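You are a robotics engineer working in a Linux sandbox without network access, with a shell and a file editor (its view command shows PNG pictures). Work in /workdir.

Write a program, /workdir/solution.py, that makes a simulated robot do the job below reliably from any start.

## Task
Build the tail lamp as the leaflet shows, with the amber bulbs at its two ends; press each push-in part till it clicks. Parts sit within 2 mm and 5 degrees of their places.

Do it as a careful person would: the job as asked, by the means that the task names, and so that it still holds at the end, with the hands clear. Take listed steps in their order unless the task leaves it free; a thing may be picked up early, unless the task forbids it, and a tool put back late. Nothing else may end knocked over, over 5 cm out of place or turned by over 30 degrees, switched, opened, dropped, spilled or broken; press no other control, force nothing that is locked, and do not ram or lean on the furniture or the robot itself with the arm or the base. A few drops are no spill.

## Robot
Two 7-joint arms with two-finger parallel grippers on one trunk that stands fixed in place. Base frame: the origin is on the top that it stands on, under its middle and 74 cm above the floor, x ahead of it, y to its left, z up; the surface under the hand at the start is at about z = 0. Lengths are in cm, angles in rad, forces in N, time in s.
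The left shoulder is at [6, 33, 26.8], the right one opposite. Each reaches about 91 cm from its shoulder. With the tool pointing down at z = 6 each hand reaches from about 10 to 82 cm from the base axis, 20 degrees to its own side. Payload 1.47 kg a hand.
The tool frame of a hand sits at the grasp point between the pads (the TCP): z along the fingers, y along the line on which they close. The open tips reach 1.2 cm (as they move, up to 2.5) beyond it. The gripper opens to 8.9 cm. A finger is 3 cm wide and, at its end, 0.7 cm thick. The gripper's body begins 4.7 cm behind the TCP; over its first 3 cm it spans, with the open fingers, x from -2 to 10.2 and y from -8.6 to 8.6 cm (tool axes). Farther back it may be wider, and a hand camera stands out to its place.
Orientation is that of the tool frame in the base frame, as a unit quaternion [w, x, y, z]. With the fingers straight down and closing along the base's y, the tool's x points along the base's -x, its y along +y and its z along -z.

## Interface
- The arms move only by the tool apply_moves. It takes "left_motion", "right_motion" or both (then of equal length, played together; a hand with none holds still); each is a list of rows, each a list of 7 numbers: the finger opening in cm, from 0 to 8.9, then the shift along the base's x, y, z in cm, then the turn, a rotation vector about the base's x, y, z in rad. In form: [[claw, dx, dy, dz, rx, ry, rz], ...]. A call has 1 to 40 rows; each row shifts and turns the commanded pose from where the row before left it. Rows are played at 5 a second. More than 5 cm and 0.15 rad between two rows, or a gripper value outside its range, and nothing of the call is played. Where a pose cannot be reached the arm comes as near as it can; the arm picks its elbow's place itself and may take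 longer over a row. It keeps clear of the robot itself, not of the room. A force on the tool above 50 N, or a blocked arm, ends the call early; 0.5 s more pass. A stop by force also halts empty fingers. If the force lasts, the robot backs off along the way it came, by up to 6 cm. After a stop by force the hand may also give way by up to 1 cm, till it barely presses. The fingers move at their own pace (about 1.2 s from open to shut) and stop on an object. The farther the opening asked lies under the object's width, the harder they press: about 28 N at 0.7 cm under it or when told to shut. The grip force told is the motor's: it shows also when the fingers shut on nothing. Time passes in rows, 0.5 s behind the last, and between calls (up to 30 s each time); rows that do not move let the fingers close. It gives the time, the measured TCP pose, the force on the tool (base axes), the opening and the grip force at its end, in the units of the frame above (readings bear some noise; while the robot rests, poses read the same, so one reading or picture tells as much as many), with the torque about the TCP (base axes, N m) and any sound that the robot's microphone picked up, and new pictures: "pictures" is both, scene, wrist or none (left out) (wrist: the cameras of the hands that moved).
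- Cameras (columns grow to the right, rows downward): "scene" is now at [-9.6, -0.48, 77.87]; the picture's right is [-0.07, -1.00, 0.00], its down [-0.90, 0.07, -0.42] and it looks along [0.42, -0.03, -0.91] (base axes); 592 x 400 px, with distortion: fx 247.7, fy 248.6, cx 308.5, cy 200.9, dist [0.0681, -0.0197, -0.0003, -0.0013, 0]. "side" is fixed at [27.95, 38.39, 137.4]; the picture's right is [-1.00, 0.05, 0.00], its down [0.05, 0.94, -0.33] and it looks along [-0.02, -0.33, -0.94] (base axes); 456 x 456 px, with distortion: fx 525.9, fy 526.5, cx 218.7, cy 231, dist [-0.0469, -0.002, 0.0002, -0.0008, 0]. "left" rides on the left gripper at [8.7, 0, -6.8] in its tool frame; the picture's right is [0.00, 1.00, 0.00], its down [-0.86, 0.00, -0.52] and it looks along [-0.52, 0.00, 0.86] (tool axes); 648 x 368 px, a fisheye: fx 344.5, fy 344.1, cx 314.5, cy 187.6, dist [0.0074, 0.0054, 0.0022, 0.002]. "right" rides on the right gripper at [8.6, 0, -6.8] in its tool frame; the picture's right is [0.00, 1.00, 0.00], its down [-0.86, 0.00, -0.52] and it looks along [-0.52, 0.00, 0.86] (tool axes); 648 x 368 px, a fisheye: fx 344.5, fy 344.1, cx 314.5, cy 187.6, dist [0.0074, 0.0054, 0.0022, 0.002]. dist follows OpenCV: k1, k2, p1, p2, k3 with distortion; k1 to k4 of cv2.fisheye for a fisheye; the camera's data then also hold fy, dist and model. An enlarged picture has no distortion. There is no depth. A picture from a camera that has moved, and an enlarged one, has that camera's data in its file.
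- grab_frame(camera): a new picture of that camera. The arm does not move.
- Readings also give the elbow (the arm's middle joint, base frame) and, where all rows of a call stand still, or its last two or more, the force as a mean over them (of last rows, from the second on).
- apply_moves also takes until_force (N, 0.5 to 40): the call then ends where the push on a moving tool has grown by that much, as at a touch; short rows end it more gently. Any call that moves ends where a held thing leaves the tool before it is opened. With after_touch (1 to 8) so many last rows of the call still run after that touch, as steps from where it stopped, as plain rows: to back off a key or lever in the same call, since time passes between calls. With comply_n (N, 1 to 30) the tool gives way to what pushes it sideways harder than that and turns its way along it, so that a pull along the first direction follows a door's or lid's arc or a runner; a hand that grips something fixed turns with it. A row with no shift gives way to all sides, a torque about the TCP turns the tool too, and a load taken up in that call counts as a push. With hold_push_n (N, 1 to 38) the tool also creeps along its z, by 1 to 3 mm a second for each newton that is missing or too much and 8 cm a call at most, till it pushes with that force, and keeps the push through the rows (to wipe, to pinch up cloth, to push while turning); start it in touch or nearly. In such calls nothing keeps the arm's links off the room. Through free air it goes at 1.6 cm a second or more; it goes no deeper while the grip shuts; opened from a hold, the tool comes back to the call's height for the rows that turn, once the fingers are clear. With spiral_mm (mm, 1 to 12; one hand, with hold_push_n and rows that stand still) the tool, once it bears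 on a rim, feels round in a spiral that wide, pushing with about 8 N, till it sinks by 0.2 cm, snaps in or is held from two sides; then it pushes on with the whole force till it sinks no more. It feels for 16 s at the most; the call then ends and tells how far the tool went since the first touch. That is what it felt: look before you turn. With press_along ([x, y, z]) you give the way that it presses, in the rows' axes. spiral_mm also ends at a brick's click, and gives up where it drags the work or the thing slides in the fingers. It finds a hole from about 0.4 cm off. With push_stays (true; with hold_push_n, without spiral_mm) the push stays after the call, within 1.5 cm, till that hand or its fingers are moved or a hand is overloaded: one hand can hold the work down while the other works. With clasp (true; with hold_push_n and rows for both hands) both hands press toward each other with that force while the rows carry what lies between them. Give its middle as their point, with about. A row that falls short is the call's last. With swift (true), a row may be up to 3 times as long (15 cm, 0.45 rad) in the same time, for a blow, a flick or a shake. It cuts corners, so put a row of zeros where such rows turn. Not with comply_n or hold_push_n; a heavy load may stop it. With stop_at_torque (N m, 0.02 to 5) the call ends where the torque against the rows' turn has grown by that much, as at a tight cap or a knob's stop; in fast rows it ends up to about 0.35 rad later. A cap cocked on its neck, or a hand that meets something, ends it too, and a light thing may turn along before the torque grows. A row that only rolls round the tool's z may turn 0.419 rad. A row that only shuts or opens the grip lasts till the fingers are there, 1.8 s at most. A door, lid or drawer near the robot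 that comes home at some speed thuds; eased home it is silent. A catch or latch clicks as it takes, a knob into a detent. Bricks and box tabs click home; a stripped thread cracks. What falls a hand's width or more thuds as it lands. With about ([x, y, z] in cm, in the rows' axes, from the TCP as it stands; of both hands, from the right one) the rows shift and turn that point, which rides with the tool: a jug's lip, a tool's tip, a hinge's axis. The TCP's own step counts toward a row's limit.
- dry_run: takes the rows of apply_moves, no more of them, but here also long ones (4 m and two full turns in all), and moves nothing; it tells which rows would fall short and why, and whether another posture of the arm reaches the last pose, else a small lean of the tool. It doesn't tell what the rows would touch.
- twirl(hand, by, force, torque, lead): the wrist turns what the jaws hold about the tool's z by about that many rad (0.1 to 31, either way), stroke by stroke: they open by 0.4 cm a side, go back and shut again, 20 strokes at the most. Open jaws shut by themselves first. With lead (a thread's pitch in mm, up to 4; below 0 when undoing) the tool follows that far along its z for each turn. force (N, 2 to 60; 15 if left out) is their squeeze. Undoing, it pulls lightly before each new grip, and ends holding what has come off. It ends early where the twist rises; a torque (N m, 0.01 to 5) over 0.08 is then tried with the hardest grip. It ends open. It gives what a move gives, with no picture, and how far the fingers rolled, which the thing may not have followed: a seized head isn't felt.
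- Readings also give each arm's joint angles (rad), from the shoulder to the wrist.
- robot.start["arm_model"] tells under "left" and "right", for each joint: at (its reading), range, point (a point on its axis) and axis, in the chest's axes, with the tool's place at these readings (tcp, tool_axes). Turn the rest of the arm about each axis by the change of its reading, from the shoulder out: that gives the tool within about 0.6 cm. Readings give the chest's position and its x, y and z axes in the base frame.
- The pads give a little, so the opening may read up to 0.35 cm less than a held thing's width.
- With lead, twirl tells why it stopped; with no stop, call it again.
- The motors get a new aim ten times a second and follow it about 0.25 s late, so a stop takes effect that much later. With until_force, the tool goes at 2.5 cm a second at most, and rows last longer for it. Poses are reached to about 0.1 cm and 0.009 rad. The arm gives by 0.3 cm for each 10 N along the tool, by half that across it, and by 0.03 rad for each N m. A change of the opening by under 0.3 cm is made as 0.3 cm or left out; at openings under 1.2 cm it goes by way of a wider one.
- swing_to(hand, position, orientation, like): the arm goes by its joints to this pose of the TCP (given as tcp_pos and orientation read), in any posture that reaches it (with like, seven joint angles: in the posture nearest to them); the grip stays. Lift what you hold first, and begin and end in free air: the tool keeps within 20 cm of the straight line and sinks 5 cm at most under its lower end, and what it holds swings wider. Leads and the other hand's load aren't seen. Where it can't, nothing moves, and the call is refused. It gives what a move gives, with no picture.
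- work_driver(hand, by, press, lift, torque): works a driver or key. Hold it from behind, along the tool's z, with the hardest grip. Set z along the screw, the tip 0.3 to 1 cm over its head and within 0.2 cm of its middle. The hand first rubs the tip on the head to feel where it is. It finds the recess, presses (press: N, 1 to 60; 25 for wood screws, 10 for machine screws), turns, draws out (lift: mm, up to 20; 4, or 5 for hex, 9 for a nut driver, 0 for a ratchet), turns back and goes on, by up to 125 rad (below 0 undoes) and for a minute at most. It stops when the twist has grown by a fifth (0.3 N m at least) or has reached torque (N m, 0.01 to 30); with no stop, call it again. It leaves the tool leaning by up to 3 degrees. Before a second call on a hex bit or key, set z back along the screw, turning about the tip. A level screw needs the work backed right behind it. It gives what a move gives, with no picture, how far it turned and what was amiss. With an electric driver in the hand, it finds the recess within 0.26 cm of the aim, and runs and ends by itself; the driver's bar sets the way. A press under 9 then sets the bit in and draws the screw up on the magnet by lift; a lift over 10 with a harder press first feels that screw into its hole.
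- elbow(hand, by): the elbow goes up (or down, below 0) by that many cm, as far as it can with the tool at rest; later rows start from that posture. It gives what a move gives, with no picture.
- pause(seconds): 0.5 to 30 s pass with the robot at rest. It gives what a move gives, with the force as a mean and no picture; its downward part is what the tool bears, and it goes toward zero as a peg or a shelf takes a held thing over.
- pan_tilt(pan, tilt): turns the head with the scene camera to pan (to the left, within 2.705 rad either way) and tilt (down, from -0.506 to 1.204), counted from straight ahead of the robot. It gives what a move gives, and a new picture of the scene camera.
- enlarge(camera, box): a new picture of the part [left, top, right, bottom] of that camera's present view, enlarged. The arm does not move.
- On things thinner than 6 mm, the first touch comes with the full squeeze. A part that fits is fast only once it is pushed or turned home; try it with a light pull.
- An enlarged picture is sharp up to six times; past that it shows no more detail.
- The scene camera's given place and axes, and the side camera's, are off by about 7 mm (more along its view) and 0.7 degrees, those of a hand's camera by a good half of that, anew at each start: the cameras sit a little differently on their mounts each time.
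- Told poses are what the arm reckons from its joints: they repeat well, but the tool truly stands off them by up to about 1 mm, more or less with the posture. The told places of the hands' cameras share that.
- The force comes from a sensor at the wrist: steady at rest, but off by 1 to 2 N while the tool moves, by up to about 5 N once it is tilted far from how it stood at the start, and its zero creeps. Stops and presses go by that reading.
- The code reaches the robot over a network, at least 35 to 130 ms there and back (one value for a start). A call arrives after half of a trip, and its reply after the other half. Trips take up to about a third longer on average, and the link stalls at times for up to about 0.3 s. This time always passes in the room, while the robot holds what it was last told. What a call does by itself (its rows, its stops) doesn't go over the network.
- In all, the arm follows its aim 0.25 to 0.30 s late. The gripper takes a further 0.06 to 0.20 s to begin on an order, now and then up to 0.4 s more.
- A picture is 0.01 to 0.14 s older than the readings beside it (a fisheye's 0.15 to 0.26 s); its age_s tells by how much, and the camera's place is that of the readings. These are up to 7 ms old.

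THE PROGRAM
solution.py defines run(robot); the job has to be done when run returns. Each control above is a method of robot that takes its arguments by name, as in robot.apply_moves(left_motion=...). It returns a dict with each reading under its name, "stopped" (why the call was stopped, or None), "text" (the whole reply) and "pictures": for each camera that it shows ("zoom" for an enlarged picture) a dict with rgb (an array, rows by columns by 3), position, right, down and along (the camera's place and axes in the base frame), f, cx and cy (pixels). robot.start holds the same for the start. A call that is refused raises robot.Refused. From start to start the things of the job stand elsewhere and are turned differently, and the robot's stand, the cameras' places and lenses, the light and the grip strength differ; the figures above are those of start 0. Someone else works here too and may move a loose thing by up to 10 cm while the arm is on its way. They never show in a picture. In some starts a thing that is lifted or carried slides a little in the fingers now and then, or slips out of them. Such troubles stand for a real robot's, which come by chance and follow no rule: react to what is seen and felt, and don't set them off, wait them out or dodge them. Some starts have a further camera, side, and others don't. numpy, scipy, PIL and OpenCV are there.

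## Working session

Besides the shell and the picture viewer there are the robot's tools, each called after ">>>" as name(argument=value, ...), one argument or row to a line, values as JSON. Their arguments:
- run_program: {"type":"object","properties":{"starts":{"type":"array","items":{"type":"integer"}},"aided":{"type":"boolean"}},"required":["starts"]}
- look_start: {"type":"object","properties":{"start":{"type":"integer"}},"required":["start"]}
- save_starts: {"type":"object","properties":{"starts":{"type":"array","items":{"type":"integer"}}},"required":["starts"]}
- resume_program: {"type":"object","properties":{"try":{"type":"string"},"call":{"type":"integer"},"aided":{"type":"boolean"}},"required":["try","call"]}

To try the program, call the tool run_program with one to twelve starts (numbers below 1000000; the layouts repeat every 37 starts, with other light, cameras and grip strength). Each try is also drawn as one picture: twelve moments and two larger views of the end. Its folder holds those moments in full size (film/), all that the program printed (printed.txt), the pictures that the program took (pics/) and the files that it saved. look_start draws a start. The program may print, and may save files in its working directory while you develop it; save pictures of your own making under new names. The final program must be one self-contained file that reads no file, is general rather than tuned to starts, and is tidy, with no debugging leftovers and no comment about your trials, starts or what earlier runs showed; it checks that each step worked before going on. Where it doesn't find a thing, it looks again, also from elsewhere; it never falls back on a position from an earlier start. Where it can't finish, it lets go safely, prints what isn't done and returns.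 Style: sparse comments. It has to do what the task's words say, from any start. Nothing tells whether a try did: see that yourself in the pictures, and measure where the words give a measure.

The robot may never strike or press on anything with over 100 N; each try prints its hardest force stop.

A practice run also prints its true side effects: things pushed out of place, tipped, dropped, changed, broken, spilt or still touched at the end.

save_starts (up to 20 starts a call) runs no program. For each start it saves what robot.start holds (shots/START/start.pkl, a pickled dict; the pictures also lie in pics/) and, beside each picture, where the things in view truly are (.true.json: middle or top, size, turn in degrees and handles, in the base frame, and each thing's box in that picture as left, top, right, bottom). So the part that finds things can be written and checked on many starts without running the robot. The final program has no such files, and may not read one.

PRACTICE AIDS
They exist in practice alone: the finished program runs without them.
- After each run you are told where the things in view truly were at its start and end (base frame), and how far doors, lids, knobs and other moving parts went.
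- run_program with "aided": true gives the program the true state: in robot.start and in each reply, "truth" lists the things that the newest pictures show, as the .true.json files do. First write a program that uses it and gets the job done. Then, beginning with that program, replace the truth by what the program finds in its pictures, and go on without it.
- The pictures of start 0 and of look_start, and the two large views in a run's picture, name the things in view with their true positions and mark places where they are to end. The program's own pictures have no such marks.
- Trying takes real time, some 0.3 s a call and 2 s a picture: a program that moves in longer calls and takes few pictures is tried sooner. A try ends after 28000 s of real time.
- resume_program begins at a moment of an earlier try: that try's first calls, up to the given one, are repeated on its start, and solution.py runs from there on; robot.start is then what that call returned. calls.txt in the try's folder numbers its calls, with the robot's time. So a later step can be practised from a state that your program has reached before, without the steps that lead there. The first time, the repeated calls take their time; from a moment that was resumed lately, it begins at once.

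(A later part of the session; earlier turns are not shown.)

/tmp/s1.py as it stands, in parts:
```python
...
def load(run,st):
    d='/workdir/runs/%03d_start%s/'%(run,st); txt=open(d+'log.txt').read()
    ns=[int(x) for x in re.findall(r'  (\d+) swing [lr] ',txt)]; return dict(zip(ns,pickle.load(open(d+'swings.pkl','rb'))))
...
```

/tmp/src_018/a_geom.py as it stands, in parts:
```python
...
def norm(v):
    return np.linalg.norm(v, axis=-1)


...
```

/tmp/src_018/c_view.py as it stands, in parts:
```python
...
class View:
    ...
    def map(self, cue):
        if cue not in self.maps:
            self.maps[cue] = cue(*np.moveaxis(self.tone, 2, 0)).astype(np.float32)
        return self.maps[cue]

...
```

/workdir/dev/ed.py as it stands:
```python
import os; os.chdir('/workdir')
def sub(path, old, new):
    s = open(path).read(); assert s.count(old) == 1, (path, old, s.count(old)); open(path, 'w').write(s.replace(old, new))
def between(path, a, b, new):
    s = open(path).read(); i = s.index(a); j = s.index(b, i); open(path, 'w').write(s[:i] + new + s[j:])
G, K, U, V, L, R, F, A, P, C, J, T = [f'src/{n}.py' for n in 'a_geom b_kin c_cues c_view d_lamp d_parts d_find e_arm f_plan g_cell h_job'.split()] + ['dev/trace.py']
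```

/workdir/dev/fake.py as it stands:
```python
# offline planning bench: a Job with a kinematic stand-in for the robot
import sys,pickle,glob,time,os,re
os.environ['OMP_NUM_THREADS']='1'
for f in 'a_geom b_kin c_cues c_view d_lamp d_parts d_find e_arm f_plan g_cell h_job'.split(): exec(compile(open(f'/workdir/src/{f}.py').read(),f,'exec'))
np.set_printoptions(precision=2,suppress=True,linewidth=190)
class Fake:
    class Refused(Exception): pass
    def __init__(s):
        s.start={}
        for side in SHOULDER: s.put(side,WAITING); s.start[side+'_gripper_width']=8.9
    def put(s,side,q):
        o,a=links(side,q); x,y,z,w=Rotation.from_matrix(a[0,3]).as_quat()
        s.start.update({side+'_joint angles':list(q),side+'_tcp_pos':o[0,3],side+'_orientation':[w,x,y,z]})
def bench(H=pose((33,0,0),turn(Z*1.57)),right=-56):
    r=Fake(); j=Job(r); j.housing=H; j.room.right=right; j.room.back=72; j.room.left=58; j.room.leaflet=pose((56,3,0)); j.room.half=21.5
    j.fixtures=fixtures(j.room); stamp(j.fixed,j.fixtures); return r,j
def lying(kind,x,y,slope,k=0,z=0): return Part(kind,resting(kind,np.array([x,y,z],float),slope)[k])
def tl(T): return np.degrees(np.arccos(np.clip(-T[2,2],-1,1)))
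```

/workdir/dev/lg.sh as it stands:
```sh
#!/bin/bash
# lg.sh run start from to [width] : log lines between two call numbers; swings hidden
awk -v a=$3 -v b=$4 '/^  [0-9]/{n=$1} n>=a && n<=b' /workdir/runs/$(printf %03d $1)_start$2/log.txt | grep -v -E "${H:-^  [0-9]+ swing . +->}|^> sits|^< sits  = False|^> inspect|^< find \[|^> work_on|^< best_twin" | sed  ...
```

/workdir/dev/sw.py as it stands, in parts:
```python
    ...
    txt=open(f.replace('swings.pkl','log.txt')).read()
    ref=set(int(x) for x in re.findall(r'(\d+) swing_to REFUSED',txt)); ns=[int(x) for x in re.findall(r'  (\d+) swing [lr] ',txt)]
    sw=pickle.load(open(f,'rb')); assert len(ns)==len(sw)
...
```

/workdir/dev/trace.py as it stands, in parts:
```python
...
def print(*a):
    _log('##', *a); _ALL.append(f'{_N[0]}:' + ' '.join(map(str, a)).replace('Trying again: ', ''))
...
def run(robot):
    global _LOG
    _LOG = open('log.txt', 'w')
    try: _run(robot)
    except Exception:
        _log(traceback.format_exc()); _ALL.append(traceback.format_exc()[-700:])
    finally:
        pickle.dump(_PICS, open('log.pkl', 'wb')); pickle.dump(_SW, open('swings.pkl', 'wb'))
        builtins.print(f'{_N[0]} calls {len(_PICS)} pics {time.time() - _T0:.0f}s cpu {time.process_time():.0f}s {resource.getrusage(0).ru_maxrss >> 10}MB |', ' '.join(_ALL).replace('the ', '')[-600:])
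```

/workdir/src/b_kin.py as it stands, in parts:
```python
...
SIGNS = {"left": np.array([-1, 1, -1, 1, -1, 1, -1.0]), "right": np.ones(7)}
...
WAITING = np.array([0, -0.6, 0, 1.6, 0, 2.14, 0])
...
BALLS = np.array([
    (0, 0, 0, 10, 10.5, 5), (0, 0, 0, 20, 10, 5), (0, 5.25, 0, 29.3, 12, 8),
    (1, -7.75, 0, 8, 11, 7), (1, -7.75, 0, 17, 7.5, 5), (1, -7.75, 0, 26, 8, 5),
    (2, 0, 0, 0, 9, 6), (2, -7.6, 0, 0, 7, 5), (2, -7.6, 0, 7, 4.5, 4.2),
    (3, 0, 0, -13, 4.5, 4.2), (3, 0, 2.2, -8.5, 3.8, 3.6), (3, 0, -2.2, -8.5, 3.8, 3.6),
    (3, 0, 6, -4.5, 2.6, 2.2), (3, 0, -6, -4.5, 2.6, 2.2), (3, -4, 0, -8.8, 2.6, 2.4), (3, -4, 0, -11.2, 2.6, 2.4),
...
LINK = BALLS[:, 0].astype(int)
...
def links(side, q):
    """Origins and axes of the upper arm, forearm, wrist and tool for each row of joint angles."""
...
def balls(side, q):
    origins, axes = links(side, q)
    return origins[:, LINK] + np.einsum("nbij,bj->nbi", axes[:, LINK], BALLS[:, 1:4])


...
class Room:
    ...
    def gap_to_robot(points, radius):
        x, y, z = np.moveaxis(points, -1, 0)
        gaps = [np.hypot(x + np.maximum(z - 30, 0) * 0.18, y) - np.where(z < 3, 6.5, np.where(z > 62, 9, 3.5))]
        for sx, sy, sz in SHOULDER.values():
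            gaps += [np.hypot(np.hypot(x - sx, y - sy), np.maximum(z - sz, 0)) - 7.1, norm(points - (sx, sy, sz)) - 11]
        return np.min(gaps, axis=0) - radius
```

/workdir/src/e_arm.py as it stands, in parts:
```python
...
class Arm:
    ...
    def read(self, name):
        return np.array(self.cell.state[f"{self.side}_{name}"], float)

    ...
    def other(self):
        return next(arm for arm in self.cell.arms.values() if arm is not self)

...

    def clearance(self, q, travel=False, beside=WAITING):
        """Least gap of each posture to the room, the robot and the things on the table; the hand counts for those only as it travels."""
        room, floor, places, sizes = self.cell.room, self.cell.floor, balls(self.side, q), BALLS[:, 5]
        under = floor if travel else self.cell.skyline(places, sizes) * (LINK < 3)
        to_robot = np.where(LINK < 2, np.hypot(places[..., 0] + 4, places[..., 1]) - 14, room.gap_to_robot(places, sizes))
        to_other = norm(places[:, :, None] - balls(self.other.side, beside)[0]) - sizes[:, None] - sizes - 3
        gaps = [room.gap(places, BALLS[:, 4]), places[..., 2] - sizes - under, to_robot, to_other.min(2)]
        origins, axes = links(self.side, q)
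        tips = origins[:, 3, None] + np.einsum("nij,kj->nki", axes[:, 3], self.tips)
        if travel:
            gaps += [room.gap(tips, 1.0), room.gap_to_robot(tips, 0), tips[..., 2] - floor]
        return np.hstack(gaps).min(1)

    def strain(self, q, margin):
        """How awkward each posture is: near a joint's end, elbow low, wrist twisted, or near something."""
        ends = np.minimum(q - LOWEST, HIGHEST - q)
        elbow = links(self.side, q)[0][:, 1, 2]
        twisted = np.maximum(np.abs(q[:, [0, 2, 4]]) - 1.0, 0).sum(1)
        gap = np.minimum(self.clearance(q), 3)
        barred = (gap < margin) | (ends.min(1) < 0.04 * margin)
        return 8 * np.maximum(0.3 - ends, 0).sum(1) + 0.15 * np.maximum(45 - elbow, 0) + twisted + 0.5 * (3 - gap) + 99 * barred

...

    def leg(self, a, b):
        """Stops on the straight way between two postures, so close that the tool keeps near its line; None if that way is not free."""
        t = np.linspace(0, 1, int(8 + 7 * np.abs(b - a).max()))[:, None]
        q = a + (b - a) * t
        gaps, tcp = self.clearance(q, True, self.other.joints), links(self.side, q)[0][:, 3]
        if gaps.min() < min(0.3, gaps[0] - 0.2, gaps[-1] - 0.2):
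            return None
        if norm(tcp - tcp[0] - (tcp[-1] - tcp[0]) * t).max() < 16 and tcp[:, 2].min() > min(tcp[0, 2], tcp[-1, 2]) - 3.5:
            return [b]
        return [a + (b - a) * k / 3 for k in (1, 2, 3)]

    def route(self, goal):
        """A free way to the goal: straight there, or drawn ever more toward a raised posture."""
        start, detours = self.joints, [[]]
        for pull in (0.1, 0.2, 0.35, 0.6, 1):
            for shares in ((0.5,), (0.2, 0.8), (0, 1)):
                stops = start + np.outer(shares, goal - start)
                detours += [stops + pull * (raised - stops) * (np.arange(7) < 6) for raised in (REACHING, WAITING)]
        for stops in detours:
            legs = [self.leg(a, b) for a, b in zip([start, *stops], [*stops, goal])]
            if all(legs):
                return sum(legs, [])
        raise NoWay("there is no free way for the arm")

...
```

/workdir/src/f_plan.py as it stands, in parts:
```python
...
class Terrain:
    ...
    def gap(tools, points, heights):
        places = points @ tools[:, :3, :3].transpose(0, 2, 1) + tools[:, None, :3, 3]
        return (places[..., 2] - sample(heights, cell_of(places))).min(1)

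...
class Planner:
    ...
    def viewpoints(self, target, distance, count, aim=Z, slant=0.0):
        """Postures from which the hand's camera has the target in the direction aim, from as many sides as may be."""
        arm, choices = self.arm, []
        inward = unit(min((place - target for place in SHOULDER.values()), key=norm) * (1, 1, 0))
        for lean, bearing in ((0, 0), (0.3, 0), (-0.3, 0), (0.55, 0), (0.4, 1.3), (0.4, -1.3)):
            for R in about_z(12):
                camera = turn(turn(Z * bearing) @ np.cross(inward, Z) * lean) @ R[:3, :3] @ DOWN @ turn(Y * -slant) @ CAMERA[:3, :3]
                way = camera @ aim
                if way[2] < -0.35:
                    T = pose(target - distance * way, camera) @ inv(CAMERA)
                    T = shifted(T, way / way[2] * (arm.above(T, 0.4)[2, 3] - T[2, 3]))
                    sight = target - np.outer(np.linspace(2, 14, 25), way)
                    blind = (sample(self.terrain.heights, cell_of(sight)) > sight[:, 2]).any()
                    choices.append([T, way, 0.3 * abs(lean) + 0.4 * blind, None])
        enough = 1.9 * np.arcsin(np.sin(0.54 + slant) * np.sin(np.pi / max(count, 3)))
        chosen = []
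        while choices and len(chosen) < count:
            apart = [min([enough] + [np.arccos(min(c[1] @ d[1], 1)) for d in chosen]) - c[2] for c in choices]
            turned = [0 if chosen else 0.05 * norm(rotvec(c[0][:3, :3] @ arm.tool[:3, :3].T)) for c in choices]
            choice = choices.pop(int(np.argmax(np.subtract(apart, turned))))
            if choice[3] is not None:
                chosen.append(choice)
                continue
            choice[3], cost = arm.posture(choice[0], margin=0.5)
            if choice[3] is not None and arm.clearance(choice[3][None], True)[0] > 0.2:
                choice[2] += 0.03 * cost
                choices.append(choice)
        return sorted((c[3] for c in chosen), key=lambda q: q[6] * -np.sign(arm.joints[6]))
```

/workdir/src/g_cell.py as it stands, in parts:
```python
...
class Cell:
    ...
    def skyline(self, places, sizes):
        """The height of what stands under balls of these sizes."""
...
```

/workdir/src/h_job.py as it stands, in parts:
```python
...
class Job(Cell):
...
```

```bash
cd /workdir && cat dev/lv.py | head -50; cat src/d_find.py
```

```text
# views of a real run: R=Run(17,4); v=R.view(102); python dev/lv.py run start:V,V,.. [start:V..] [c=cols] [s=scale] [crop=cm]
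exec(open('/workdir/dev/off.py').read())
KINDS={k.name:k for k in LEAFLET_ORDER}
class Run:
    def __init__(s,run,start):
        d=f'/workdir/runs/{run:03d}_start{start}';s.L=pickle.load(open(d+'/log.pkl','rb'));s.start=start
        s.fs=sorted(glob.glob(d+'/pics/*_zoom.png'),key=lambda f:int(f.split('/')[-1].split('_')[0]))
    def view(s,n):
        l=s.L[n];rgb=cv2.imread(s.fs[n])[...,::-1].copy()
        v=View({**l['pic'],'rgb':rgb},l['mount'],l['white']).without([(finger_shape(l['width']),l['tool'])],.1);v.rgb=rgb;v.l=l;v.n=n
        return v
def overlay(v,fits=None,crop=0,gamma=.8):
    im=(255*(v.rgb/255.)**gamma).astype(np.uint8);c=None
    for name,T in v.l['fits'] if fits is None else fits:
        if name=='housing': im=dots(v,move(T,HOUSING.edges(move(inv(T),v.eye),9/v.scale(T[:3,3]))[0]),(0,255,255),im,6)
        else:
            k=KINDS[name];im=show(v,k.shape,T,(255,0,255),im,8);c=move(T,k.shape.middle) if c is None else c
            for sh,_ in k.marks: im=show(v,sh,T,(0,255,0),im,12)
    if crop and c is not None:
        z=im.shape[0]/(2*crop*v.scale(c));u=v.project(c)
        im=cv2.warpAffine(im,np.array([[z,0,im.shape[1]/2-z*u[0]],[0,z,im.shape[0]/2-z*u[1]]]),im.shape[1::-1],flags=cv2.INTER_CUBIC)
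    return im
if __name__=='__main__' and sys.argv[0].endswith('lv.py'):
    o=dict(a.split('=') for a in sys.argv[2:] if '=' in a);ims=[];tags=[]
    for a in sys.argv[2:]:
        if ':' in a:
            R=Run(int(sys.argv[1]),int(a.split(':')[0]))
            for n in map(int,a.split(':')[1].split(',')):
                ims.append(overlay(R.view(n),[] if 'raw' in o else None,float(o.get('crop',0)),float(o.get('g',.8))));tags.append(f'{R.start}:{n}')
    mont(ims,int(o.get('c',3)),'/workdir/pics/m.png',float(o.get('s',.7)),tags)


# ---------------------------------------------------------------- finding parts

def attitudes(kind):
    """Turns that sample every way in which the kind can lie."""
    found = []
    for slope in np.radians((0, 20, 40, 60, 76, 90, 110, 135, 160, 180) if kind.round else (0, 14, 35, 62, 90)):
        n = max(1, int((20 if kind.round else 18) * np.sin(slope) ** 0.7))
        for bearing in np.arange(n) * TAU / n:
            lean = turn(slope * np.array([np.cos(bearing), np.sin(bearing), 0]))
            yaws = [0] if kind.round else np.arange(12) * TAU / 24
            found += [lean @ turn(Z * yaw) for yaw in yaws]
    return np.array(found)


def blobs(views, kind, middle, half, count, top=4.4):
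    """Places at which the views agree on a patch of the kind's colour and size."""
    size = min(kind.half.mean(), 2.5)
    step, found = max(0.2, size / 5), []
    for z in np.arange(0.5 * size, top, max(0.5, size / 2)):
        shown = []
        for view in views:
            plans = [plan_of(view, view.map(cue), middle, half, z, step) for _, cue in kind.colours]
            grid, _, seen = plans[0]
            plan, weight = np.max([p[1] for p in plans], axis=0) * seen, seen.astype(np.float32)
            inner, outer = (blur(plan, s * size / step) / (blur(weight, s * size / step) + 0.02) for s in (0.45, 1.3))
            shown.append(np.where(seen, np.sqrt(np.maximum(inner - outer, 0)), np.nan))
        score = (np.nansum(shown, 0) / (np.isfinite(shown).sum(0) + 0.7)).astype(np.float32)
        peaks = (score >= cv2.dilate(score, np.ones((5, 5)))) & (score > 0.1)
        found += zip(score[peaks], map(tuple, grid[peaks]))
    places = []
    for _, place in sorted(found, reverse=True):
        if len(places) < count and all(norm(np.subtract(place, p) * (1, 1, 0.4)) > 1.1 * size + 0.3 for p in places):
            places.append(place)
    return np.array(places).reshape(-1, 3)


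def band(images):
    n = images.shape[-1]
    fine, wide = (np.exp(-0.5 * (np.subtract.outer(np.arange(n), np.arange(n)) / s) ** 2, dtype=np.float32) for s in (0.9, 3.0))
    fine, wide = fine / fine.sum(1, keepdims=True), wide / wide.sum(1, keepdims=True)
    return fine @ images @ fine.T - wide @ images @ wide.T


def likeness(view, kind, turns, place, offsets):
    """How well the view's colours match the kind, for each turn of it and each offset of its middle from place."""
    size, slack, fill = 40, 10, 13
    zoom = fill / kind.shape.radius / view.scale(place)
    origin = view.project(place)
    ticks = (np.arange(size + 2 * slack) - (size - 1) / 2 - slack) / zoom
    pixels = origin + np.stack(np.meshgrid(ticks, ticks), -1)
    seen = view.sees(pixels).astype(np.float32)
    share = seen[20:-20, 20:-20].mean()
    if share < 0.5:
        return 0, 0
    match, energy = 0, 1e-6
    for shape, cue in kind.colours:
        patch = sample(blur(view.map(cue), 0.4 / zoom) if zoom < 0.7 else view.map(cue), pixels)
        patch = band(np.where(seen > 0, patch, np.median(patch[seen > 0]))) * seen
        masks = np.zeros((len(turns), size, size), np.uint8)
        spots = [place + np.einsum("nij,kj->nki", turns, s.corners - kind.shape.middle) for s in shape.solids]
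        clouds = [(view.project(p) - origin) * zoom * 0.97 + (size - 1) / 2 for p in spots]
        far = np.argsort([-norm(p.mean(1) - view.eye) for p in spots], axis=0)
        for n, mask in enumerate(masks):
            for k in far[:, n]:
                paint(mask, [clouds[k][n]], int(shape.solids[k].drawn))
        masks = band(masks.astype(np.float32)).reshape(len(turns), -1)
        windows = np.lib.stride_tricks.sliding_window_view(patch, (size, size)).reshape(-1, size * size)
        match, energy = match + masks @ windows.T, energy + (masks ** 2).sum(1)
    i, j = np.round((view.project(place + offsets) - origin) * zoom).astype(int).clip(-slack, slack).T + slack
    return (match / np.sqrt(energy * np.median(energy))[:, None])[:, j * (2 * slack + 1) + i], share


def guesses(views, kind, place, count):
    """The likeliest poses of a part of this kind near that place."""
    turns, r = attitudes(kind), kind.shape.radius
    steps = np.linspace(-0.54, 0.54, 13) * r
    offsets = np.stack(np.meshgrid(steps, steps, steps[::2] * 1.3), -1).reshape(-1, 3)
    found = [likeness(view, kind, turns, place, offsets) for view in views]
    if sum(share for _, share in found) < min(1.5, 0.7 * len(views)):
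        return []
    score = sum(np.tanh(1.3 * s) for s, _ in found) / (sum(share for _, share in found) + 0.3)
    bottom = (turns[:, 2] @ (kind.shape.corners - kind.shape.middle).T).min(1)[:, None] + place[2] + offsets[:, 2]
    score = score * ramp(bottom, -0.5 - 0.2 * r, -0.2) * (1 + 0.02 * turns[:, 2, 2:])
    chosen = []
    for n in np.argsort(-score.max(1)):
        if all(turns[n, :, 2] @ T[:3, 2] < 0.85 for _, T in chosen):
            chosen.append((score[n].max(), pose(place + offsets[score[n].argmax()] - turns[n] @ kind.shape.middle, turns[n])))
            if len(chosen) == count:
                break
    return [(s, T) for s, T in chosen if s > 0.75 * chosen[0][0]]


def coarseness(views, T):
    """The width of a pixel at the part, in cm."""
    return 1 / np.mean([view.scale(T[:3, 3]) for view in views])


def settle(views, kind, T, rough=True):
    """Fits a part to the views, and tells how well its outline shows there."""
    r, pixel = kind.shape.radius, coarseness(views, T)
    spin = 1e-4 if kind.round else 0.2
    if rough:
        T = fit(views, kind.colours, T, (0.3 * r,) * 3 + (0.25, 0.25, spin), (0.14 * r + 2 * pixel, 0.08 * r + 2 * pixel, 0.04 * r + 2 * pixel))
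    T = fit(views, kind.looks, T, (0.2, 0.2, 0.2, 0.1, 0.1, spin / 2), (0.06 + 1.5 * pixel, 0.03 + 1.5 * pixel), swell=kind.swell)
    sunk = ramp(move(T, kind.shape.corners)[:, 2].min(), -0.7, -0.3)
    return Part(kind, T, sunk * agreement(views, kind.looks, T, 0.04 + pixel))


def best_twin(views, part):
    """Of the poses with one outline, takes the one at which the ribs, the wedge or the blades show."""
    kind, within = part.kind, 0.02 + coarseness(views, part.pose)
    poses = [part.pose @ twin for twin in kind.twins]
    if not kind.round:
        poses = [fit(views, kind.colours, T, (0.2, 0.2, 0.2, 0.03, 0.03, 0.03), (0.3, 0.15)) for T in poses]
        poses = [fit(views, kind.colours + kind.marks, T, (0.1, 0.1, 0.1, 0.02, 0.02, 0.02), (0.15, 0.1)) for T in poses]
    scores = np.array([sum(agreement(views, [mark], T, within) for mark in kind.marks) for T in poses])
    if kind.round:
        scores = np.convolve(np.r_[scores[-1], scores, scores[0]], (0.25, 0.5, 0.25), "valid")
    else:
        scores += [0.04 * T[2, 2] for T in poses]
    part.pose, part.scores = poses[scores.argmax()], scores
    return scores.max() - np.median(scores)


def find(views, kind, places, known, hints=()):
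    """Parts of this kind at these places that are none of the known ones, the clearest first."""
    starts = [g for place in places for g in guesses(views, kind, place, 3)]
    best = max([s for s, _ in starts], default=0)
    parts = []
    for s, T in starts + [(0.95 * best, T) for T in hints]:
        if s > max(0.4 * best, 0.08) and not any(Part(kind, T).overlaps(other) for other in known):
            parts.append(settle(views, kind, T))
            parts[-1].raw = (s, parts[-1].score)
            parts[-1].score *= np.sqrt(s)
    found = []
    for part in sorted(parts, key=lambda p: -p.score):
        if not any(part.overlaps(other) for other in known + found):
            found.append(part)
    return found


def find_held(view, arm, thorough):
    """Fits the part that an arm holds; it can only have slid along the pads or turned between them.

    Unless thorough, the part is kept as it is where the view does not speak against that."""
    tool, part, kind = arm.tool, arm.part, arm.part.kind
    about = tool @ pose(np.clip(move(part.pose, Z * (kind.low + kind.top) / 2), (-1.2, 0, -1), (1.2, 0, fingertip(arm.span) - 0.3)))

    def attempt(T, spread, reaches):
        if len(reaches) > 3:
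            T = fit([view], kind.colours, T, spread, reaches, about, 0.02, 0.03)
        T = fit([view], kind.looks, T, spread, reaches[-3:], about, 0.02, 0.03)
        return agreement([view], kind.looks, T, 0.06), T

    still, slid = (0.06, 0.05, 0.08, 0.01, 0.05 if kind.round else 0.02, 0.01), (0.1, 0.05, 0.5, 0.01, 0.15, 0.01)
    score, T = attempt(tool @ part.pose, still, (0.2, 0.1, 0.07))
    others = [attempt(tool @ part.pose, slid, (0.6, 0.35, 0.2, 0.1, 0.07))]
    if max(score, others[0][0]) < 0.7 * part.score:
        others += [attempt(nudged(about, np.array([0, 0, z, 0, pitch, 0])) @ inv(about) @ tool @ part.pose, slid, (0.4, 0.25, 0.12, 0.07))
                   for z in (0, 0.6) for pitch in (0, -0.35, 0.35, -0.8, 0.8)]
    better = max(others, key=lambda s: s[0])
    if better[0] > score + 0.15:
        score, T = better
    elif not thorough:
        return part
    found = Part(kind, T, score)
    if kind.round and kind.marks and thorough:
        best_twin([view], found)
        found.pose = fit([view], kind.marks, found.pose, (0.01, 0.01, 0.01, 0.005, 0.005, 0.05), (0.06, 0.04))
    found.pose = inv(tool) @ found.pose
    return found
```

```bash
cd /workdir && cat src/c_cues.py src/c_view.py
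```

```text
# ---------------------------------------------------------------- colour cues (of the logarithms of red, green and blue)

def light(r, g, b):
    return (r + g + b) / 3


def shade(r, g, b):
    return -light(r, g, b)


def warmth(r, g, b):
    """Alike for the table and the trays, zero for grey."""
    return 0.8 * r - 0.2 * g - 0.6 * b


def green(r, g, b):
    return ramp(g - (r + b) / 2, 0.07, 0.12) * ramp(g - r, 0.06, 0.12) * ramp(g - b, -0.02, 0.04)


def grey(r, g, b):
    return ramp(warmth(r, g, b), -0.13, 0.0) * ramp(warmth(r, g, b), 0.2, 0.08) * ramp(light(r, g, b), 3.9, 4.3)


def glass(r, g, b):
    return 0.7 * grey(r, g, b) + 0.5 * ramp(light(r, g, b), 4.4, 5.4) * ramp(warmth(r, g, b), 0.2, 0.08)


def black(r, g, b):
    return ramp(light(r, g, b), 4.85, 4.15) * ramp(warmth(r, g, b), -0.09, -0.03) * ramp(warmth(r, g, b), 0.25, 0.12)


def amber(r, g, b):
    return ramp(r - g + 0.55 * (b - g), 0.06, 0.22) * ramp(g - b - 0.3 * (r - g), -0.05, 0.1)


def red(r, g, b):
    return ramp(r - g, 0.1, 0.5) * ramp(b - g + 0.45 * (r - g), -0.05, 0.08)


def blue(r, g, b):
    return ramp(b - r, 0.2, 0.6)


def brass(r, g, b):
    return ramp(r - b, -0.05, 0.5)


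def zinc(r, g, b):
    return ramp(r - b, -0.02, 0.22) * ramp(r - g + 0.35 * (b - g), 0.05, -0.01)


def wood(r, g, b):
    return ramp(r - b, 0.08, 0.25) * ramp(r - g + 0.55 * (b - g), 0.3, 0.18)


# ---------------------------------------------------------------- pictures

class View:
    """An enlarged picture. Colours are kept as logarithms, so that a shadow only shifts them."""

    def __init__(self, picture, mount=np.eye(4), white=np.zeros(3)):
        U, _, W = np.linalg.svd(np.c_[picture["right"], picture["down"], picture["along"]])
        self.told = pose(picture["position"], U @ W)
        self.pose = self.told @ mount
        self.f, self.centre = picture["f"], np.array([picture["cx"], picture["cy"]])
        self.size = np.array(picture["rgb"].shape[1::-1])
        self.tone = (np.log(cv2.GaussianBlur(picture["rgb"].astype(np.float32), (0, 0), 0.8) + 10) - white).astype(np.float32)
        self.free = np.ones(self.tone.shape[:2], np.uint8)
        self.maps = {}

    @property
    def eye(self):
        return self.pose[:3, 3]

    def project(self, points, camera=None):
        seen = move(inv(self.pose if camera is None else camera), points)
        return self.f * seen[..., :2] / np.maximum(seen[..., 2:], 0.5) + self.centre

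    def scale(self, point):
        """Pixels to the centimetre at that point."""
        return self.f / max((point - self.eye) @ self.pose[:3, 2], 0.5)

    def ground(self, pixels, z=0.0):
        rays = np.c_[(np.atleast_2d(pixels) - self.centre) / self.f, np.ones(len(np.atleast_2d(pixels)))] @ self.pose[:3, :3].T
        return self.eye + rays * (z - self.eye[2]) / np.minimum(rays[:, 2:], -0.05)

    def map(self, cue):
        if cue not in self.maps:
            self.maps[cue] = cue(*np.moveaxis(self.tone, 2, 0)).astype(np.float32)
        return self.maps[cue]

    def sees(self, pixels):
        return sample(self.free, pixels, cv2.BORDER_CONSTANT) > 0

    def without(self, things, margin):
        """The same view, less what these things (shapes with their poses) take up."""
        view = copy.copy(self)
        view.free = self.free.copy()
        for shape, T in things:
            clouds = [move(T, s.corners) for s in shape.solids]
            ahead = [c[(c - self.eye) @ self.pose[:3, 2] > 0.5] for c in clouds]
            taken = paint(np.zeros_like(self.free), [self.project(c) for c in ahead if len(c)])
            if taken.any():
                reach = min(1 + int(margin * self.scale(move(T, shape.middle))), 40)
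                view.free &= 1 - cv2.dilate(taken, np.ones((2 * reach + 1,) * 2, np.uint8))
        return view


def sample(image, pixels, border=cv2.BORDER_REPLICATE):
    flat = np.asarray(pixels, np.float32).reshape(-1, 2)
    padded = np.resize(flat, (len(flat) // 512 + 1, 512, 2)) if len(flat) else np.zeros((1, 512, 2), np.float32)
    values = cv2.remap(image, padded, None, cv2.INTER_LINEAR, borderMode=border)
    return values.reshape(-1, *image.shape[2:])[:len(flat)].reshape(np.shape(pixels)[:-1] + image.shape[2:])


def paint(image, clouds, value=1):
    for cloud in clouds:
        cv2.fillConvexPoly(image, cv2.convexHull(np.round(np.clip(cloud, -4000, 4000) * 16).astype(np.int32)), value, cv2.LINE_8, 4)
    return image


def blur(image, sigma):
    return cv2.GaussianBlur(image, (0, 0), sigma)


def ramp(value, zero, one):
    return np.clip((value - zero) / (one - zero), 0, 1)


def balance(views):
    """The tint and level that bring the table to its standard green."""
    r, g, b = np.vstack([view.tone[::4, ::4].reshape(-1, 3) for view in views]).T
    green = (r - g < -0.12) & (b - g < -0.05) & (g > 3.8)
    return np.array([np.median((r - g)[green]) + 0.23, 0, np.median((b - g)[green]) + 0.15]) + np.percentile(g[green], 90) - 5


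class Match:
    """The picture's edges nearest to those that a shape at T would show; with a cue, where that cue drops outward."""

    def __init__(self, view, shape, T, reach, cue=None):
        self.view = view
        scale = view.scale(move(T, shape.middle))
        points, ways = shape.edges(move(inv(T), view.eye), max(shape.radius / 60, 4 / scale), bool(cue))
        pixels = view.project(move(T, points))
        ways = unit(view.project(move(T, points + 0.01 * ways)) - pixels)
        seen = view.sees(pixels)
        self.points, pixels, ways = points[seen], pixels[seen], ways[seen]
        self.normals = np.c_[-ways[:, 1], ways[:, 0]]
        self.reach = max(reach * scale, 1.5)
        across = np.arange(-np.ceil(self.reach) - 1.5, np.ceil(self.reach) + 1.6, 0.5)
        lines = pixels[:, None] + across[:, None] * self.normals[:, None]
        profile = sum(sample(view.map(cue) if cue else view.tone, lines + k * ways[:, None]) for k in (-1.5, 0, 1.5)) / 3
        step = profile[:, 4:] - profile[:, :-4]
        steep = np.maximum(step, 0) if cue else np.sqrt(step.mean(2) ** 2 + 4 * step.var(2))
        across = across[3:-3]
        peaks = (steep[:, 1:-1] >= steep[:, 2:]) & (steep[:, 1:-1] > steep[:, :-2])
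        liking = peaks * np.sqrt(np.minimum(steep[:, 1:-1], 0.5)) * np.exp(-0.5 * (across / (0.6 * self.reach)) ** 2)
        row, k = np.arange(len(pixels)), liking.argmax(1)
        a, b, c = steep[row, k], steep[row, k + 1], steep[row, k + 2]
        self.offsets = across[k] + np.clip(0.25 * (a - c) / np.minimum(a - 2 * b + c, -1e-6), -0.5, 0.5)
        self.targets = pixels + self.offsets[:, None] * self.normals
        self.weights = ramp(b, 0.012, 0.07) * (liking.max(1) > 0)

    def errors(self, T, camera=None):
        return ((self.view.project(move(T, self.points), camera) - self.targets) * self.normals).sum(1)


def solve(errors, matches, spread, start=None, gain=0.3):
    """Robust least squares for a step whose parts are expected within spread of zero."""
    x = np.zeros(len(spread)) if start is None else start
    weights = np.concatenate([m.weights for m in matches])
    reach = np.concatenate([np.full(len(m.weights), m.reach) for m in matches])
    base = errors(x)
    J = np.stack([(errors(x + 1e-4 * e) - base) / 1e-4 for e in np.eye(len(x))], 1)
    step, prior = np.zeros(len(x)), 1 / np.square(spread)
    for k in range(7):
        width = np.maximum(reach / (1.2 + 0.6 * k), 0.6)
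        w = gain * weights / (1 + ((base + J @ step) / width) ** 2) ** 2
        step = -np.linalg.solve(J.T @ (J * w[:, None]) + np.diag(prior), J.T @ (w * base) + prior * x)
    return x + step


def fit(views, looks, T, spread, reaches, about=None, swell=1e-5, doubt=0.0):
    """Moves shapes, each with its cue, onto the pictures' edges.

    The spread is in the axes of the pose about. swell is the share by which the shapes' size may be off,
    doubt the distance by which whole stretches of their edges may."""
    middle = pose(looks[0][0].middle)
    about = T @ middle if about is None else about
    held = inv(about) @ T

    def errors(x):
        swollen = nudged(about, x[:6]) @ held @ middle @ np.diag([1 + x[6]] * 3 + [1]) @ inv(middle)
        return np.concatenate([m.errors(swollen) for m in matches])

    x = np.zeros(7)
    for reach in reaches:
        matches = [Match(view, shape, nudged(about, x[:6]) @ held, reach, cue) for view in views for shape, cue in looks]
        shown = sum(m.weights.sum() for m in matches)
        x = solve(errors, matches, np.r_[spread, swell], x, 1 / (3.3 + shown / 12 * (doubt * views[0].scale(T[:3, 3])) ** 2))
    return nudged(about, x[:6]) @ held


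def agreement(views, looks, T, within=0.05):
    """The share of the shapes' edges that the pictures show."""
    matches = [Match(view, shape, T, 2 * within, cue) for view in views for shape, cue in looks]
    shown = np.concatenate([m.weights * np.exp(-(2 * m.offsets / m.reach) ** 2) for m in matches])
    return shown.sum() / max(len(shown), 20)
```

```bash
cd /workdir && python dev/lv.py 22 12:68,69,66 7:71,72,69 crop=3.2 s=.6 && cp pics/m.png pics/m1.png && python dev/lv.py 22 12:68,69,66 7:71,72,69 s=.6 raw=1
```

```text
(no output)
```

View /workdir/pics/m1.png

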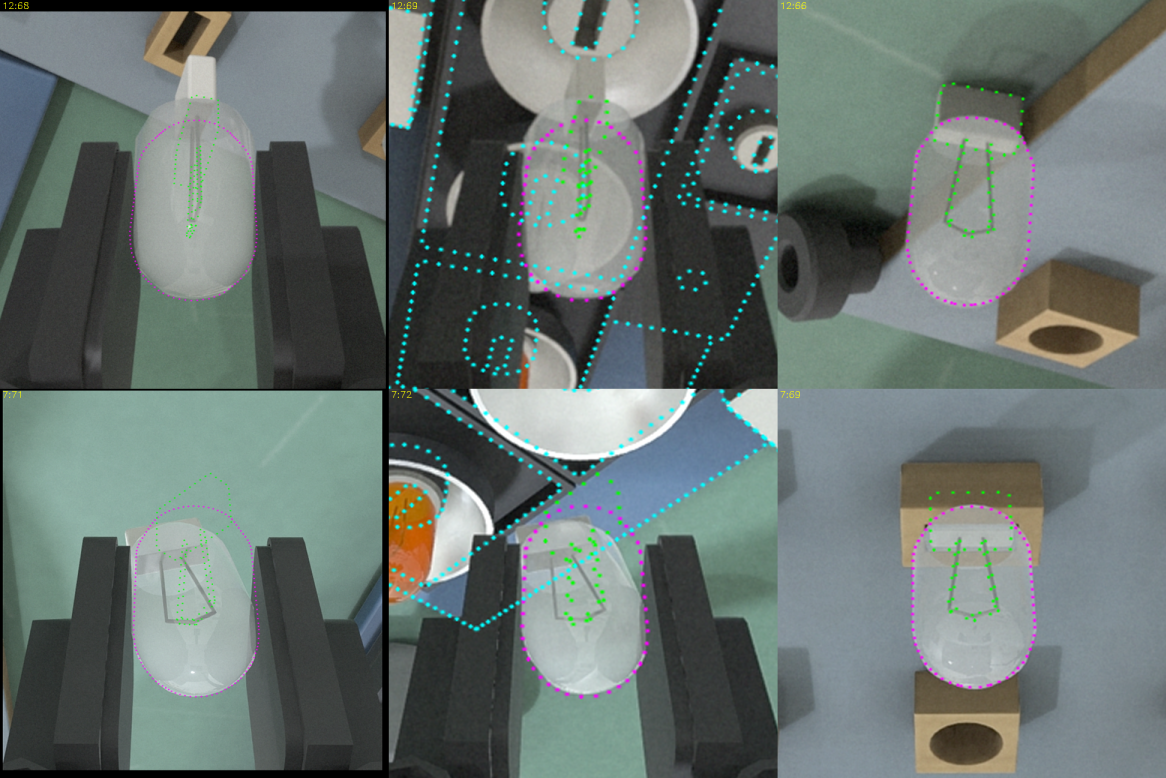

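```bash
cd /workdir && H=zzz sh dev/lg.sh 22 7 307 320 100 | grep swing; H=zzz sh dev/lg.sh 22 12 284 297 100 | grep swing;  H=zzz sh dev/lg.sh 22 0 270 283 100 | grep swing; cat > /tmp/s3.py <<'E'
import re,glob,numpy as np
# all thorough find_held moves
for f in sorted(glob.glob('/workdir/runs/02[02]_start*/log.txt')+glob.glob('/workdir/runs/019_start*/log.txt')):
    out=[]
    for m in re.finditer(r'< find_held (V\d+) = <([a-z ]+) \[.*? s([\d.]+)> moved \[(.*?)\] \[(.*?)\]',open(f).read()):
        d=np.array(m[4].split(),float); r=np.array(m[5].split(),float)
        if np.abs(d).max()>0.2 or np.abs(r[:2]).max()>0.08: out.append(f'{m[1]} {m[2].split()[-1] if "bulb" not in m[2] else m[2]} s{m[3]} {d} {r}')
    print(f[14:-8]); print('   '+'\n   '.join(out[:9]))
E
python /tmp/s3.py | sed -E 's/ +/ /g' | head -90
```

```text
 308 swing l -> [26.45 33.09 10.86] t38 F[-0.4 -0.1 0.2] w2.67 g0 
 309 swing l -> [21.5 32.22 6.59] t44 F[-0.5 0.2 0 ] w2.67 g0 
 310 swing l -> [29.12 33.72 10.74] t10 F[-0.5 0.2 -0.2] w2.67 g0 
 314 swing l -> [29.42 25.65 5.76] t39 F[-0.5 -0.3 -0.3] w2.05 g23 
 315 swing l -> [40.47 14.11 13.33] t0 F[-0.6 -0.1 -0.1] w2.05 g24 
 318 swing l -> [23.53 2.41 12.4 ] t13 F[-0.2 -0.1 -0.2] w2.05 g24 
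 285 swing l -> [26.03 40.53 9.16] t30 F[-0.3 0.5 0.3] w2.68 g0 
 286 swing l -> [20.42 39.64 5.4 ] t41 F[-0.6 0.2 0.1] w2.68 g0 
 287 swing l -> [31.74 42.96 10.47] t0 F[0 -0.1 0 ] w2.68 g0 
 291 swing l -> [26.77 35.84 3.63] t44 F[-2.6 0.3 1.2] w1.92 g28 
 292 swing l -> [40.26 22.1 13.12] t0 F[0.2 0.1 -0.2] w1.92 g28 
 295 swing l -> [32.99 -2.6 12.78] t0 F[0.1 0.3 -0.2] w1.92 g28 
 270 swing l -> [33.2 29.94 13.43] t17 F[0.5 0.4 -1 ] w8.88 g0 
 273 swing l -> [33.15 26.03 13.25] t17 F[0.8 1 -0.5] w8.88 g0 
 276 swing l -> [29.92 27.91 14.34] t17 F[0.3 0.2 -1.1] w8.83 g0 
 280 swing l -> [29.59 37.09 14.59] t39 F[0.4 0.6 -1 ] w2.67 g0 
 281 swing l -> [19.21 33.55 2.98] t54 F[-1 2.2 2.1] w2.67 g0 
 282 swing l -> [29.08 28.62 10.72] t9 F[0.2 0.8 -0.6] w2.67 g0 
019_start1
 
019_start7
 
020_start9
 
022_start0
 V97 lens s0.37 [-0.03 -0.01 -0.39] [-0. -0.04 0. ]
 V256 reflector s0.71 [ 0. -0.02 -0.99] [ 0. -0.31 0. ]
 V257 reflector s0.92 [-0.13 -0.02 -0.99] [ 0. -0.49 0. ]
022_start1
 V53 amber bulb s0.81 [ 0.05 -0.02 0.01] [ 0.47 0.01 -2.83]
022_start10
 V84 clear bulb s0.83 [ 0.02 -0.02 -0.21] [-0. 0.03 -0.01]
 V125 lens s0.80 [-0.03 0.02 -0.28] [-0. 0.03 0. ]
 V197 collar s0.78 [ 0.1 0.01 -0.45] [-0. 0.21 0. ]
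 V201 collar s0.90 [-0.01 -0. -0.24] [-0. 0.02 0. ]
 V212 relay s0.61 [-0.03 -0. -0.06] [-1.99 -0.01 -2.34]
022_start12
 V37 cup s0.79 [ 0.02 0.03 -0.23] [ 0. -0.01 -0. ]
 V63 clear bulb s0.67 [ 0.02 -0.01 0.01] [-0.53 0.01 -2.93]
 V100 lens s0.86 [-0. 0.01 0.37] [ 0. -0.01 -0. ]
 V101 lens s0.66 [-0.01 0.02 0.56] [ 0. -0.02 0. ]
 V102 lens s0.73 [-0. 0.01 0.51] [-0. -0.02 0. ]
 V107 lens s0.60 [ 0.09 -0.02 0.54] [ 0. -0.01 -0. ]
 V113 lens s0.76 [ 0. -0. 0.53] [0. 0.01 0.01]
 V114 lens s0.70 [0. 0.01 0.52] [0. 0.01 0.01]
 V120 lens s0.72 [0.03 0. 0.35] [-0. -0. 0.]
022_start16
 V53 amber bulb s0.89 [ 0.01 -0.08 -0.01] [-0.54 -0. -3. ]
 V224 relay s0.63 [-0.02 0.01 -0.02] [-1.98 -0. -2.36]
022_start3
 
022_start7
 V71 clear bulb s0.53 [ 0.03 0.03 -0.34] [-0.15 0.05 -0.75]
 V102 lens s0.79 [-0.03 -0. -0.22] [0. 0.08 0. ]
 V104 lens s0.82 [-0.03 -0.01 -0.21] [ 0. 0.07 -0. ]
022_start9
 V21 cup s0.77 [-0.02 -0.01 -0.29] [ 0. 0.01 -0. ]
 V88 lens s0.52 [-0.02 0.02 -0.54] [ 0. -0.19 0. ]
 V97 lens s0.37 [ 0.07 -0.03 1.19] [-0. -0.28 0.01]
 V103 lens s0.77 [0.04 0.01 0.25] [-0. 0.04 0. ]
 V104 lens s0.95 [0.06 0.05 0.29] [-0. 0.03 0. ]
 V115 reflector s0.62 [0.04 0. 0.08] [-0. 0.11 0. ]
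```

```bash
cd /workdir && cat > /tmp/e1.py <<'E'
exec(open('/workdir/dev/ed.py').read())
between(A,'    def clearance(self','    def strain(','''    def gaps(self, q, travel=False, beside=WAITING):
        """For each posture, its gaps to the room, the things on the table, the robot and the other arm; the fingers count only as they travel."""
        room, floor, places, sizes = self.cell.room, self.cell.floor, balls(self.side, q), BALLS[:, 5]
        under = floor if travel else self.cell.skyline(places, sizes) * (LINK < 3)
        to_robot = np.where(LINK < 2, np.hypot(places[..., 0] + 4, places[..., 1]) - 14, room.gap_to_robot(places, sizes))
        to_other = norm(places[:, :, None] - balls(self.other.side, beside)[0]) - sizes[:, None] - sizes - 3
        gaps = [room.gap(places, BALLS[:, 4]), places[..., 2] - sizes - under, to_robot, to_other.min(2)]
        if travel:
            origins, axes = links(self.side, q)
            tips = origins[:, 3, None] + np.einsum("nij,kj->nki", axes[:, 3], self.tips)
            gaps += [room.gap(tips, 1.0), room.gap_to_robot(tips, 0), tips[..., 2] - floor]
        return np.stack([gap.min(1) for gap in gaps], 1)

''')
sub(A,'gap = np.minimum(self.clearance(q), 3)','gap = np.minimum(self.gaps(q).min(1), 3)')
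sub(P,'arm.clearance(choice[3][None], True)[0] > 0.2','arm.gaps(choice[3], True).min() > 0.2')
sub(A,'def leg(self, a, b):','def leg(self, a, b, least):')
sub(A,'''        gaps, tcp = self.clearance(q, True, self.other.joints), links(self.side, q)[0][:, 3]
        if gaps.min() < min(0.3, gaps[0] - 0.2, gaps[-1] - 0.2):
            return None
''','''        if (self.gaps(q, True, self.other.joints) < least).any():
            return None
        tcp = links(self.side, q)[0][:, 3]
''')
sub(A,'''        start, detours = self.joints, [[]]
''','''        start, detours = self.joints, [[]]
        least = np.minimum(self.gaps([start, goal], True, self.other.joints).min(0) - 0.2, 0.3)
''')
sub(A,'legs = [self.leg(a, b) for','legs = [self.leg(a, b, least) for')
E
python /tmp/e1.py && grep -n clearance src/*.py; cat > dev/routes.py <<'E'
exec(open('/workdir/dev/fake.py').read())
def pairs(runs=(22,)):
    out=[]
    for d in sorted(sum([glob.glob('/workdir/runs/%03d_start*/'%r) for r in runs],[])):
        txt=open(d+'log.txt').read(); ms=re.findall(r'  (\d+) swing [lr] .*? w([\d.]+) g',txt); sw=pickle.load(open(d+'swings.pkl','rb'))
        bad=set(map(int,re.findall(r'(\d+) swing_to REFUSED',txt)+re.findall(r'  (\d+) swing [lr] .*STOP',txt))); first=None
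        for i,((n,w),(side,q0,g,q1,o)) in enumerate(zip(ms,sw)):
            n=int(n)
            if first is None: first=(q0,False)
            if n in bad: first=(first[0],True)
            if i+1<len(ms) and int(ms[i+1][0])==n+1 and sw[i+1][0]==side: continue
            if not first[1]: out.append((d[14:-1]+':%d'%n,side,first[0],np.array(g),o,float(w)))
            first=None
    return out
if __name__=='__main__':
    P=pairs(); r,j=bench(); legs=[]; t0=time.time(); lens=[]
    for name,side,q0,g,o,w in P[::int(sys.argv[1])]:
        a=j.arms[side]; r.put(side,q0); r.put(a.other.side,o); a.claw=w
        # lowest tips at either end set the floor
        org,ax=links(side,np.array([q0,g])); low=(org[:,3,None]+np.einsum('nij,kj->nki',ax[:,3],a.tips))[...,2].min()
        Job.floor=property(lambda s,f=max(6.7,min(low-0.6,11)):f)
        try:
            st=a.route(g); legs.append(len(st)); lens.append(np.abs(np.diff([q0]+st,axis=0))[:,:6].max(1).sum())
        except NoWay: legs.append(0); print(name,side,q0*SIGNS[side],g*SIGNS[side],org[:,3].round(0).ravel(),a.gaps([q0,g],True,o).min(0).round(1))
    print(len(legs),np.bincount(legs),'len %.2f'%np.mean(lens),'%.3fs each'%((time.time()-t0)/len(legs)))
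E
python dev/routes.py 2 | tail -25 | cut -c1-230
```

```text
022_start10:864 right [-0.35 -0.66  0.96  2.74  0.67  0.94 -1.52] [-0.64  1.07  1.86  2.8  -1.45  2.01  2.75] [ 31. -17.  12.  30. -18.  11.] [ 0.2  3.6  5.4 30.3  7.6 19.3  0.6]
022_start10:1037 left [ 1.21  0.63 -1.37  2.52 -0.9   0.55  2.29] [ 0.92  0.34 -1.51  2.35  0.47  0.83  2.75] [44. 11. 11. 42. 10. 12.] [ 9.6  1.8 15.1 39.3  7.7 32.4  0.6]
022_start10:1136 left [ 1.48  0.92 -1.58  2.77  0.4   0.31  1.11] [ 0.15  0.21 -1.01  2.19  0.23  0.86  0.57] [38. 11. 12. 37. -1. 13.] [ 8.6  4.3  7.8 28.2  8.4 30.5  0.6]
022_start12:292 left [-1.45  1.5   2.    2.72 -1.15  1.67 -0.73] [-1.01 -0.29  0.7   2.57  0.26  0.81 -2.6 ] [32. 43. 13. 40. 22. 13.] [ 6.2  5.4  4.1 24.4  9.5 18.3  0.6]
022_start12:616 right [-0.35  0.84  1.81  2.52 -0.93  1.69  0.01] [-0.05 -0.41  0.98  2.56  0.31  1.15  1.71] [ 19. -10.  12.  23. -10.  13.] [ 7.9  2.9  4.7 21.   7.4 13.2  0.6]
022_start12:650 left [-0.01 -0.6   0.    1.59  0.01  2.14  0.84] [ 1.14  1.48 -2.04  2.8   0.92  2.   -0.17] [26. 33. 54. 21. 25. 12.] [ 2.5  5.4  3.4 40.1  7.6  3.4  0.6]
022_start12:786 left [ 0.94 -0.36 -0.55  2.61 -0.21  1.16  1.6 ] [-1.2   1.13  2.02  2.74 -0.98  1.63  0.02] [31. 42. 13. 26. 45. 12.] [ 1.2  5.6  8.8 32.2  7.7 12.8  0.6]
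022_start12:1007 right [ 0.19 -0.69 -0.67  2.79 -0.47  1.03  2.02] [-0.96  0.01  0.73  2.34 -0.11  1.19 -0.17] [ 30. -45.  14.  38. -43.  12.] [ 0.2  4.7  7.4 47.9  5.8 13.9  0.6]
022_start12:1068 right [ 0.14  0.97  1.53  2.27 -0.93  2.03 -2.92] [-0.19  0.86  1.78  2.42 -0.91  1.57  0.07] [18. -9. 12. 15. -4. 12.] [10.1  3.6  3.1 14.5  7.7  8.2  0.6]
022_start16:590 right [-0.47  1.28  1.99  2.7  -0.92  2.06  0.66] [ 0.86 -0.19  0.47  2.46  0.11  0.85 -0.32] [ 17. -18.  13.  15.   5.  15.] [ 2.9  3.5  2.9 16.9  8.5  7.   0.6]
022_start16:734 left [-0.05 -0.87  0.97  2.72  0.61  1.41 -2.25] [-0.43 -0.91  1.18  2.61  0.7   1.41 -0.37] [18. 51. 13. 23. 51. 12.] [-0.1  5.2  5.7 52.3  2.6  8.5  0.6]
022_start16:743 left [-0.22 -0.98  0.98  2.77  0.62  1.43  1.73] [-0.95  1.33  1.97  2.74 -0.87  1.8  -2.6 ] [21. 47. 13. 18. 46. 12.] [ 3.5  5.3  1.  33.4  7.7  7.8  0.6]
022_start16:940 left [ 1.14  0.97 -1.86  2.58  0.68  1.78  2.2 ] [ 1.67  1.25 -1.67  2.79  0.97  0.76  0.67] [23. 25. 13. 35. 15. 13.] [ 7.1  3.8  2.1 41.5  8.4  8.5  0.6]
022_start3:519 right [ 0.12 -0.83 -0.97  2.8  -0.36  1.19  1.71] [-1.5  -1.21  1.15  2.74  0.85  1.67 -0.62] [ 24. -45.  12.  25. -37.  12.] [-5.1  5.1  0.2 24.4  7.7  9.5  0.6]
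022_start3:554 left [ 0.81 -0.69 -0.95  2.69 -0.36  1.48 -1.82] [-1.58  1.23  1.91  2.76 -0.81  2.01  0.47] [23. 31. 14. 19. 31. 12.] [ 9.   1.1  1.8 24.3  7.7  2.4  0.6]
022_start3:648 left [ 1.57  0.58 -1.76  2.62  0.3   1.66  2.37] [ 1.1   0.75 -1.52  2.5  -0.06  1.1   2.06] [18. 30. 13. 25.  9. 13.] [10.4  2.8  0.6 39.9  8.5  1.9  0.6]
022_start7:315 left [ 1.93  1.3  -2.04  2.74  0.92  1.62 -0.8 ] [ 0.48 -0.2  -0.98  2.46 -0.23  0.81 -0.32] [29. 34. 13. 40. 14. 13.] [ 6.2  5.5  7.8 35.8  9.2 14.   0.6]
022_start9:587 left [-1.02  1.53  1.98  2.79 -1.16  1.68 -1.87] [-0.3  -0.98  1.09  2.77  0.92  1.18  0.57] [23. 52. 12. 26. 52. 12.] [-0.2  5.4  5.2 34.6  0.9 15.   0.6]
022_start9:601 left [-0.98  1.3   1.98  2.74 -1.1   1.57 -1.92] [ 0.33 -1.05  0.6   2.78  0.52  1.36 -2.6 ] [23. 53. 12. 18. 53. 20.] [-1.   5.4  5.4 33.2  0.4  9.1  0.6]
022_start9:621 left [-0.05 -0.25  0.62  2.55  0.46  1.14  0.27] [ 0.03 -1.04  1.09  2.8   0.95  1.22 -1.21] [27. 54. 13. 18. 57. 12.] [-1.3  5.4  7.1 51.3 -1.  16.5  0.6]
022_start9:779 left [-0.06 -0.75  0.98  2.77  0.74  1.   -1.27] [-0.19 -0.84  1.    2.8   0.8   1.05  0.67] [24. 55. 12. 26. 52. 12.] [-0.2  5.4  7.1 52.   0.9 15.   0.6]
022_start9:801 left [ 0.42 -1.05  0.54  2.79  0.48  1.36 -2.54] [-0.16 -1.06  1.1   2.79  0.97  1.24 -2.45] [17. 53. 20. 22. 55. 12.] [-2.4  5.4  4.6 41.5 -1.3  8.4  0.6]
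022_start9:807 left [-0.29 -1.01  1.15  2.73  0.97  1.22 -0.94] [-0.25 -0.93  1.06  2.79  0.89  1.13  0.62] [25. 55. 12. 26. 53. 12.] [-0.8  5.4  7.5 55.  -0.4 14.9  0.6]
022_start9:970 left [ 0.76  1.05 -2.    2.69  1.01  1.55  0.13] [-0.02 -0.89 -1.03  2.8  -0.85  1.09  1.21] [21. 12. 12. 21.  9. 12.] [10.5  5.6  3.8 29.2  7.8 12.8  0.6]
1227 [  37 1047   75   68] len 0.71 0.005s each
```

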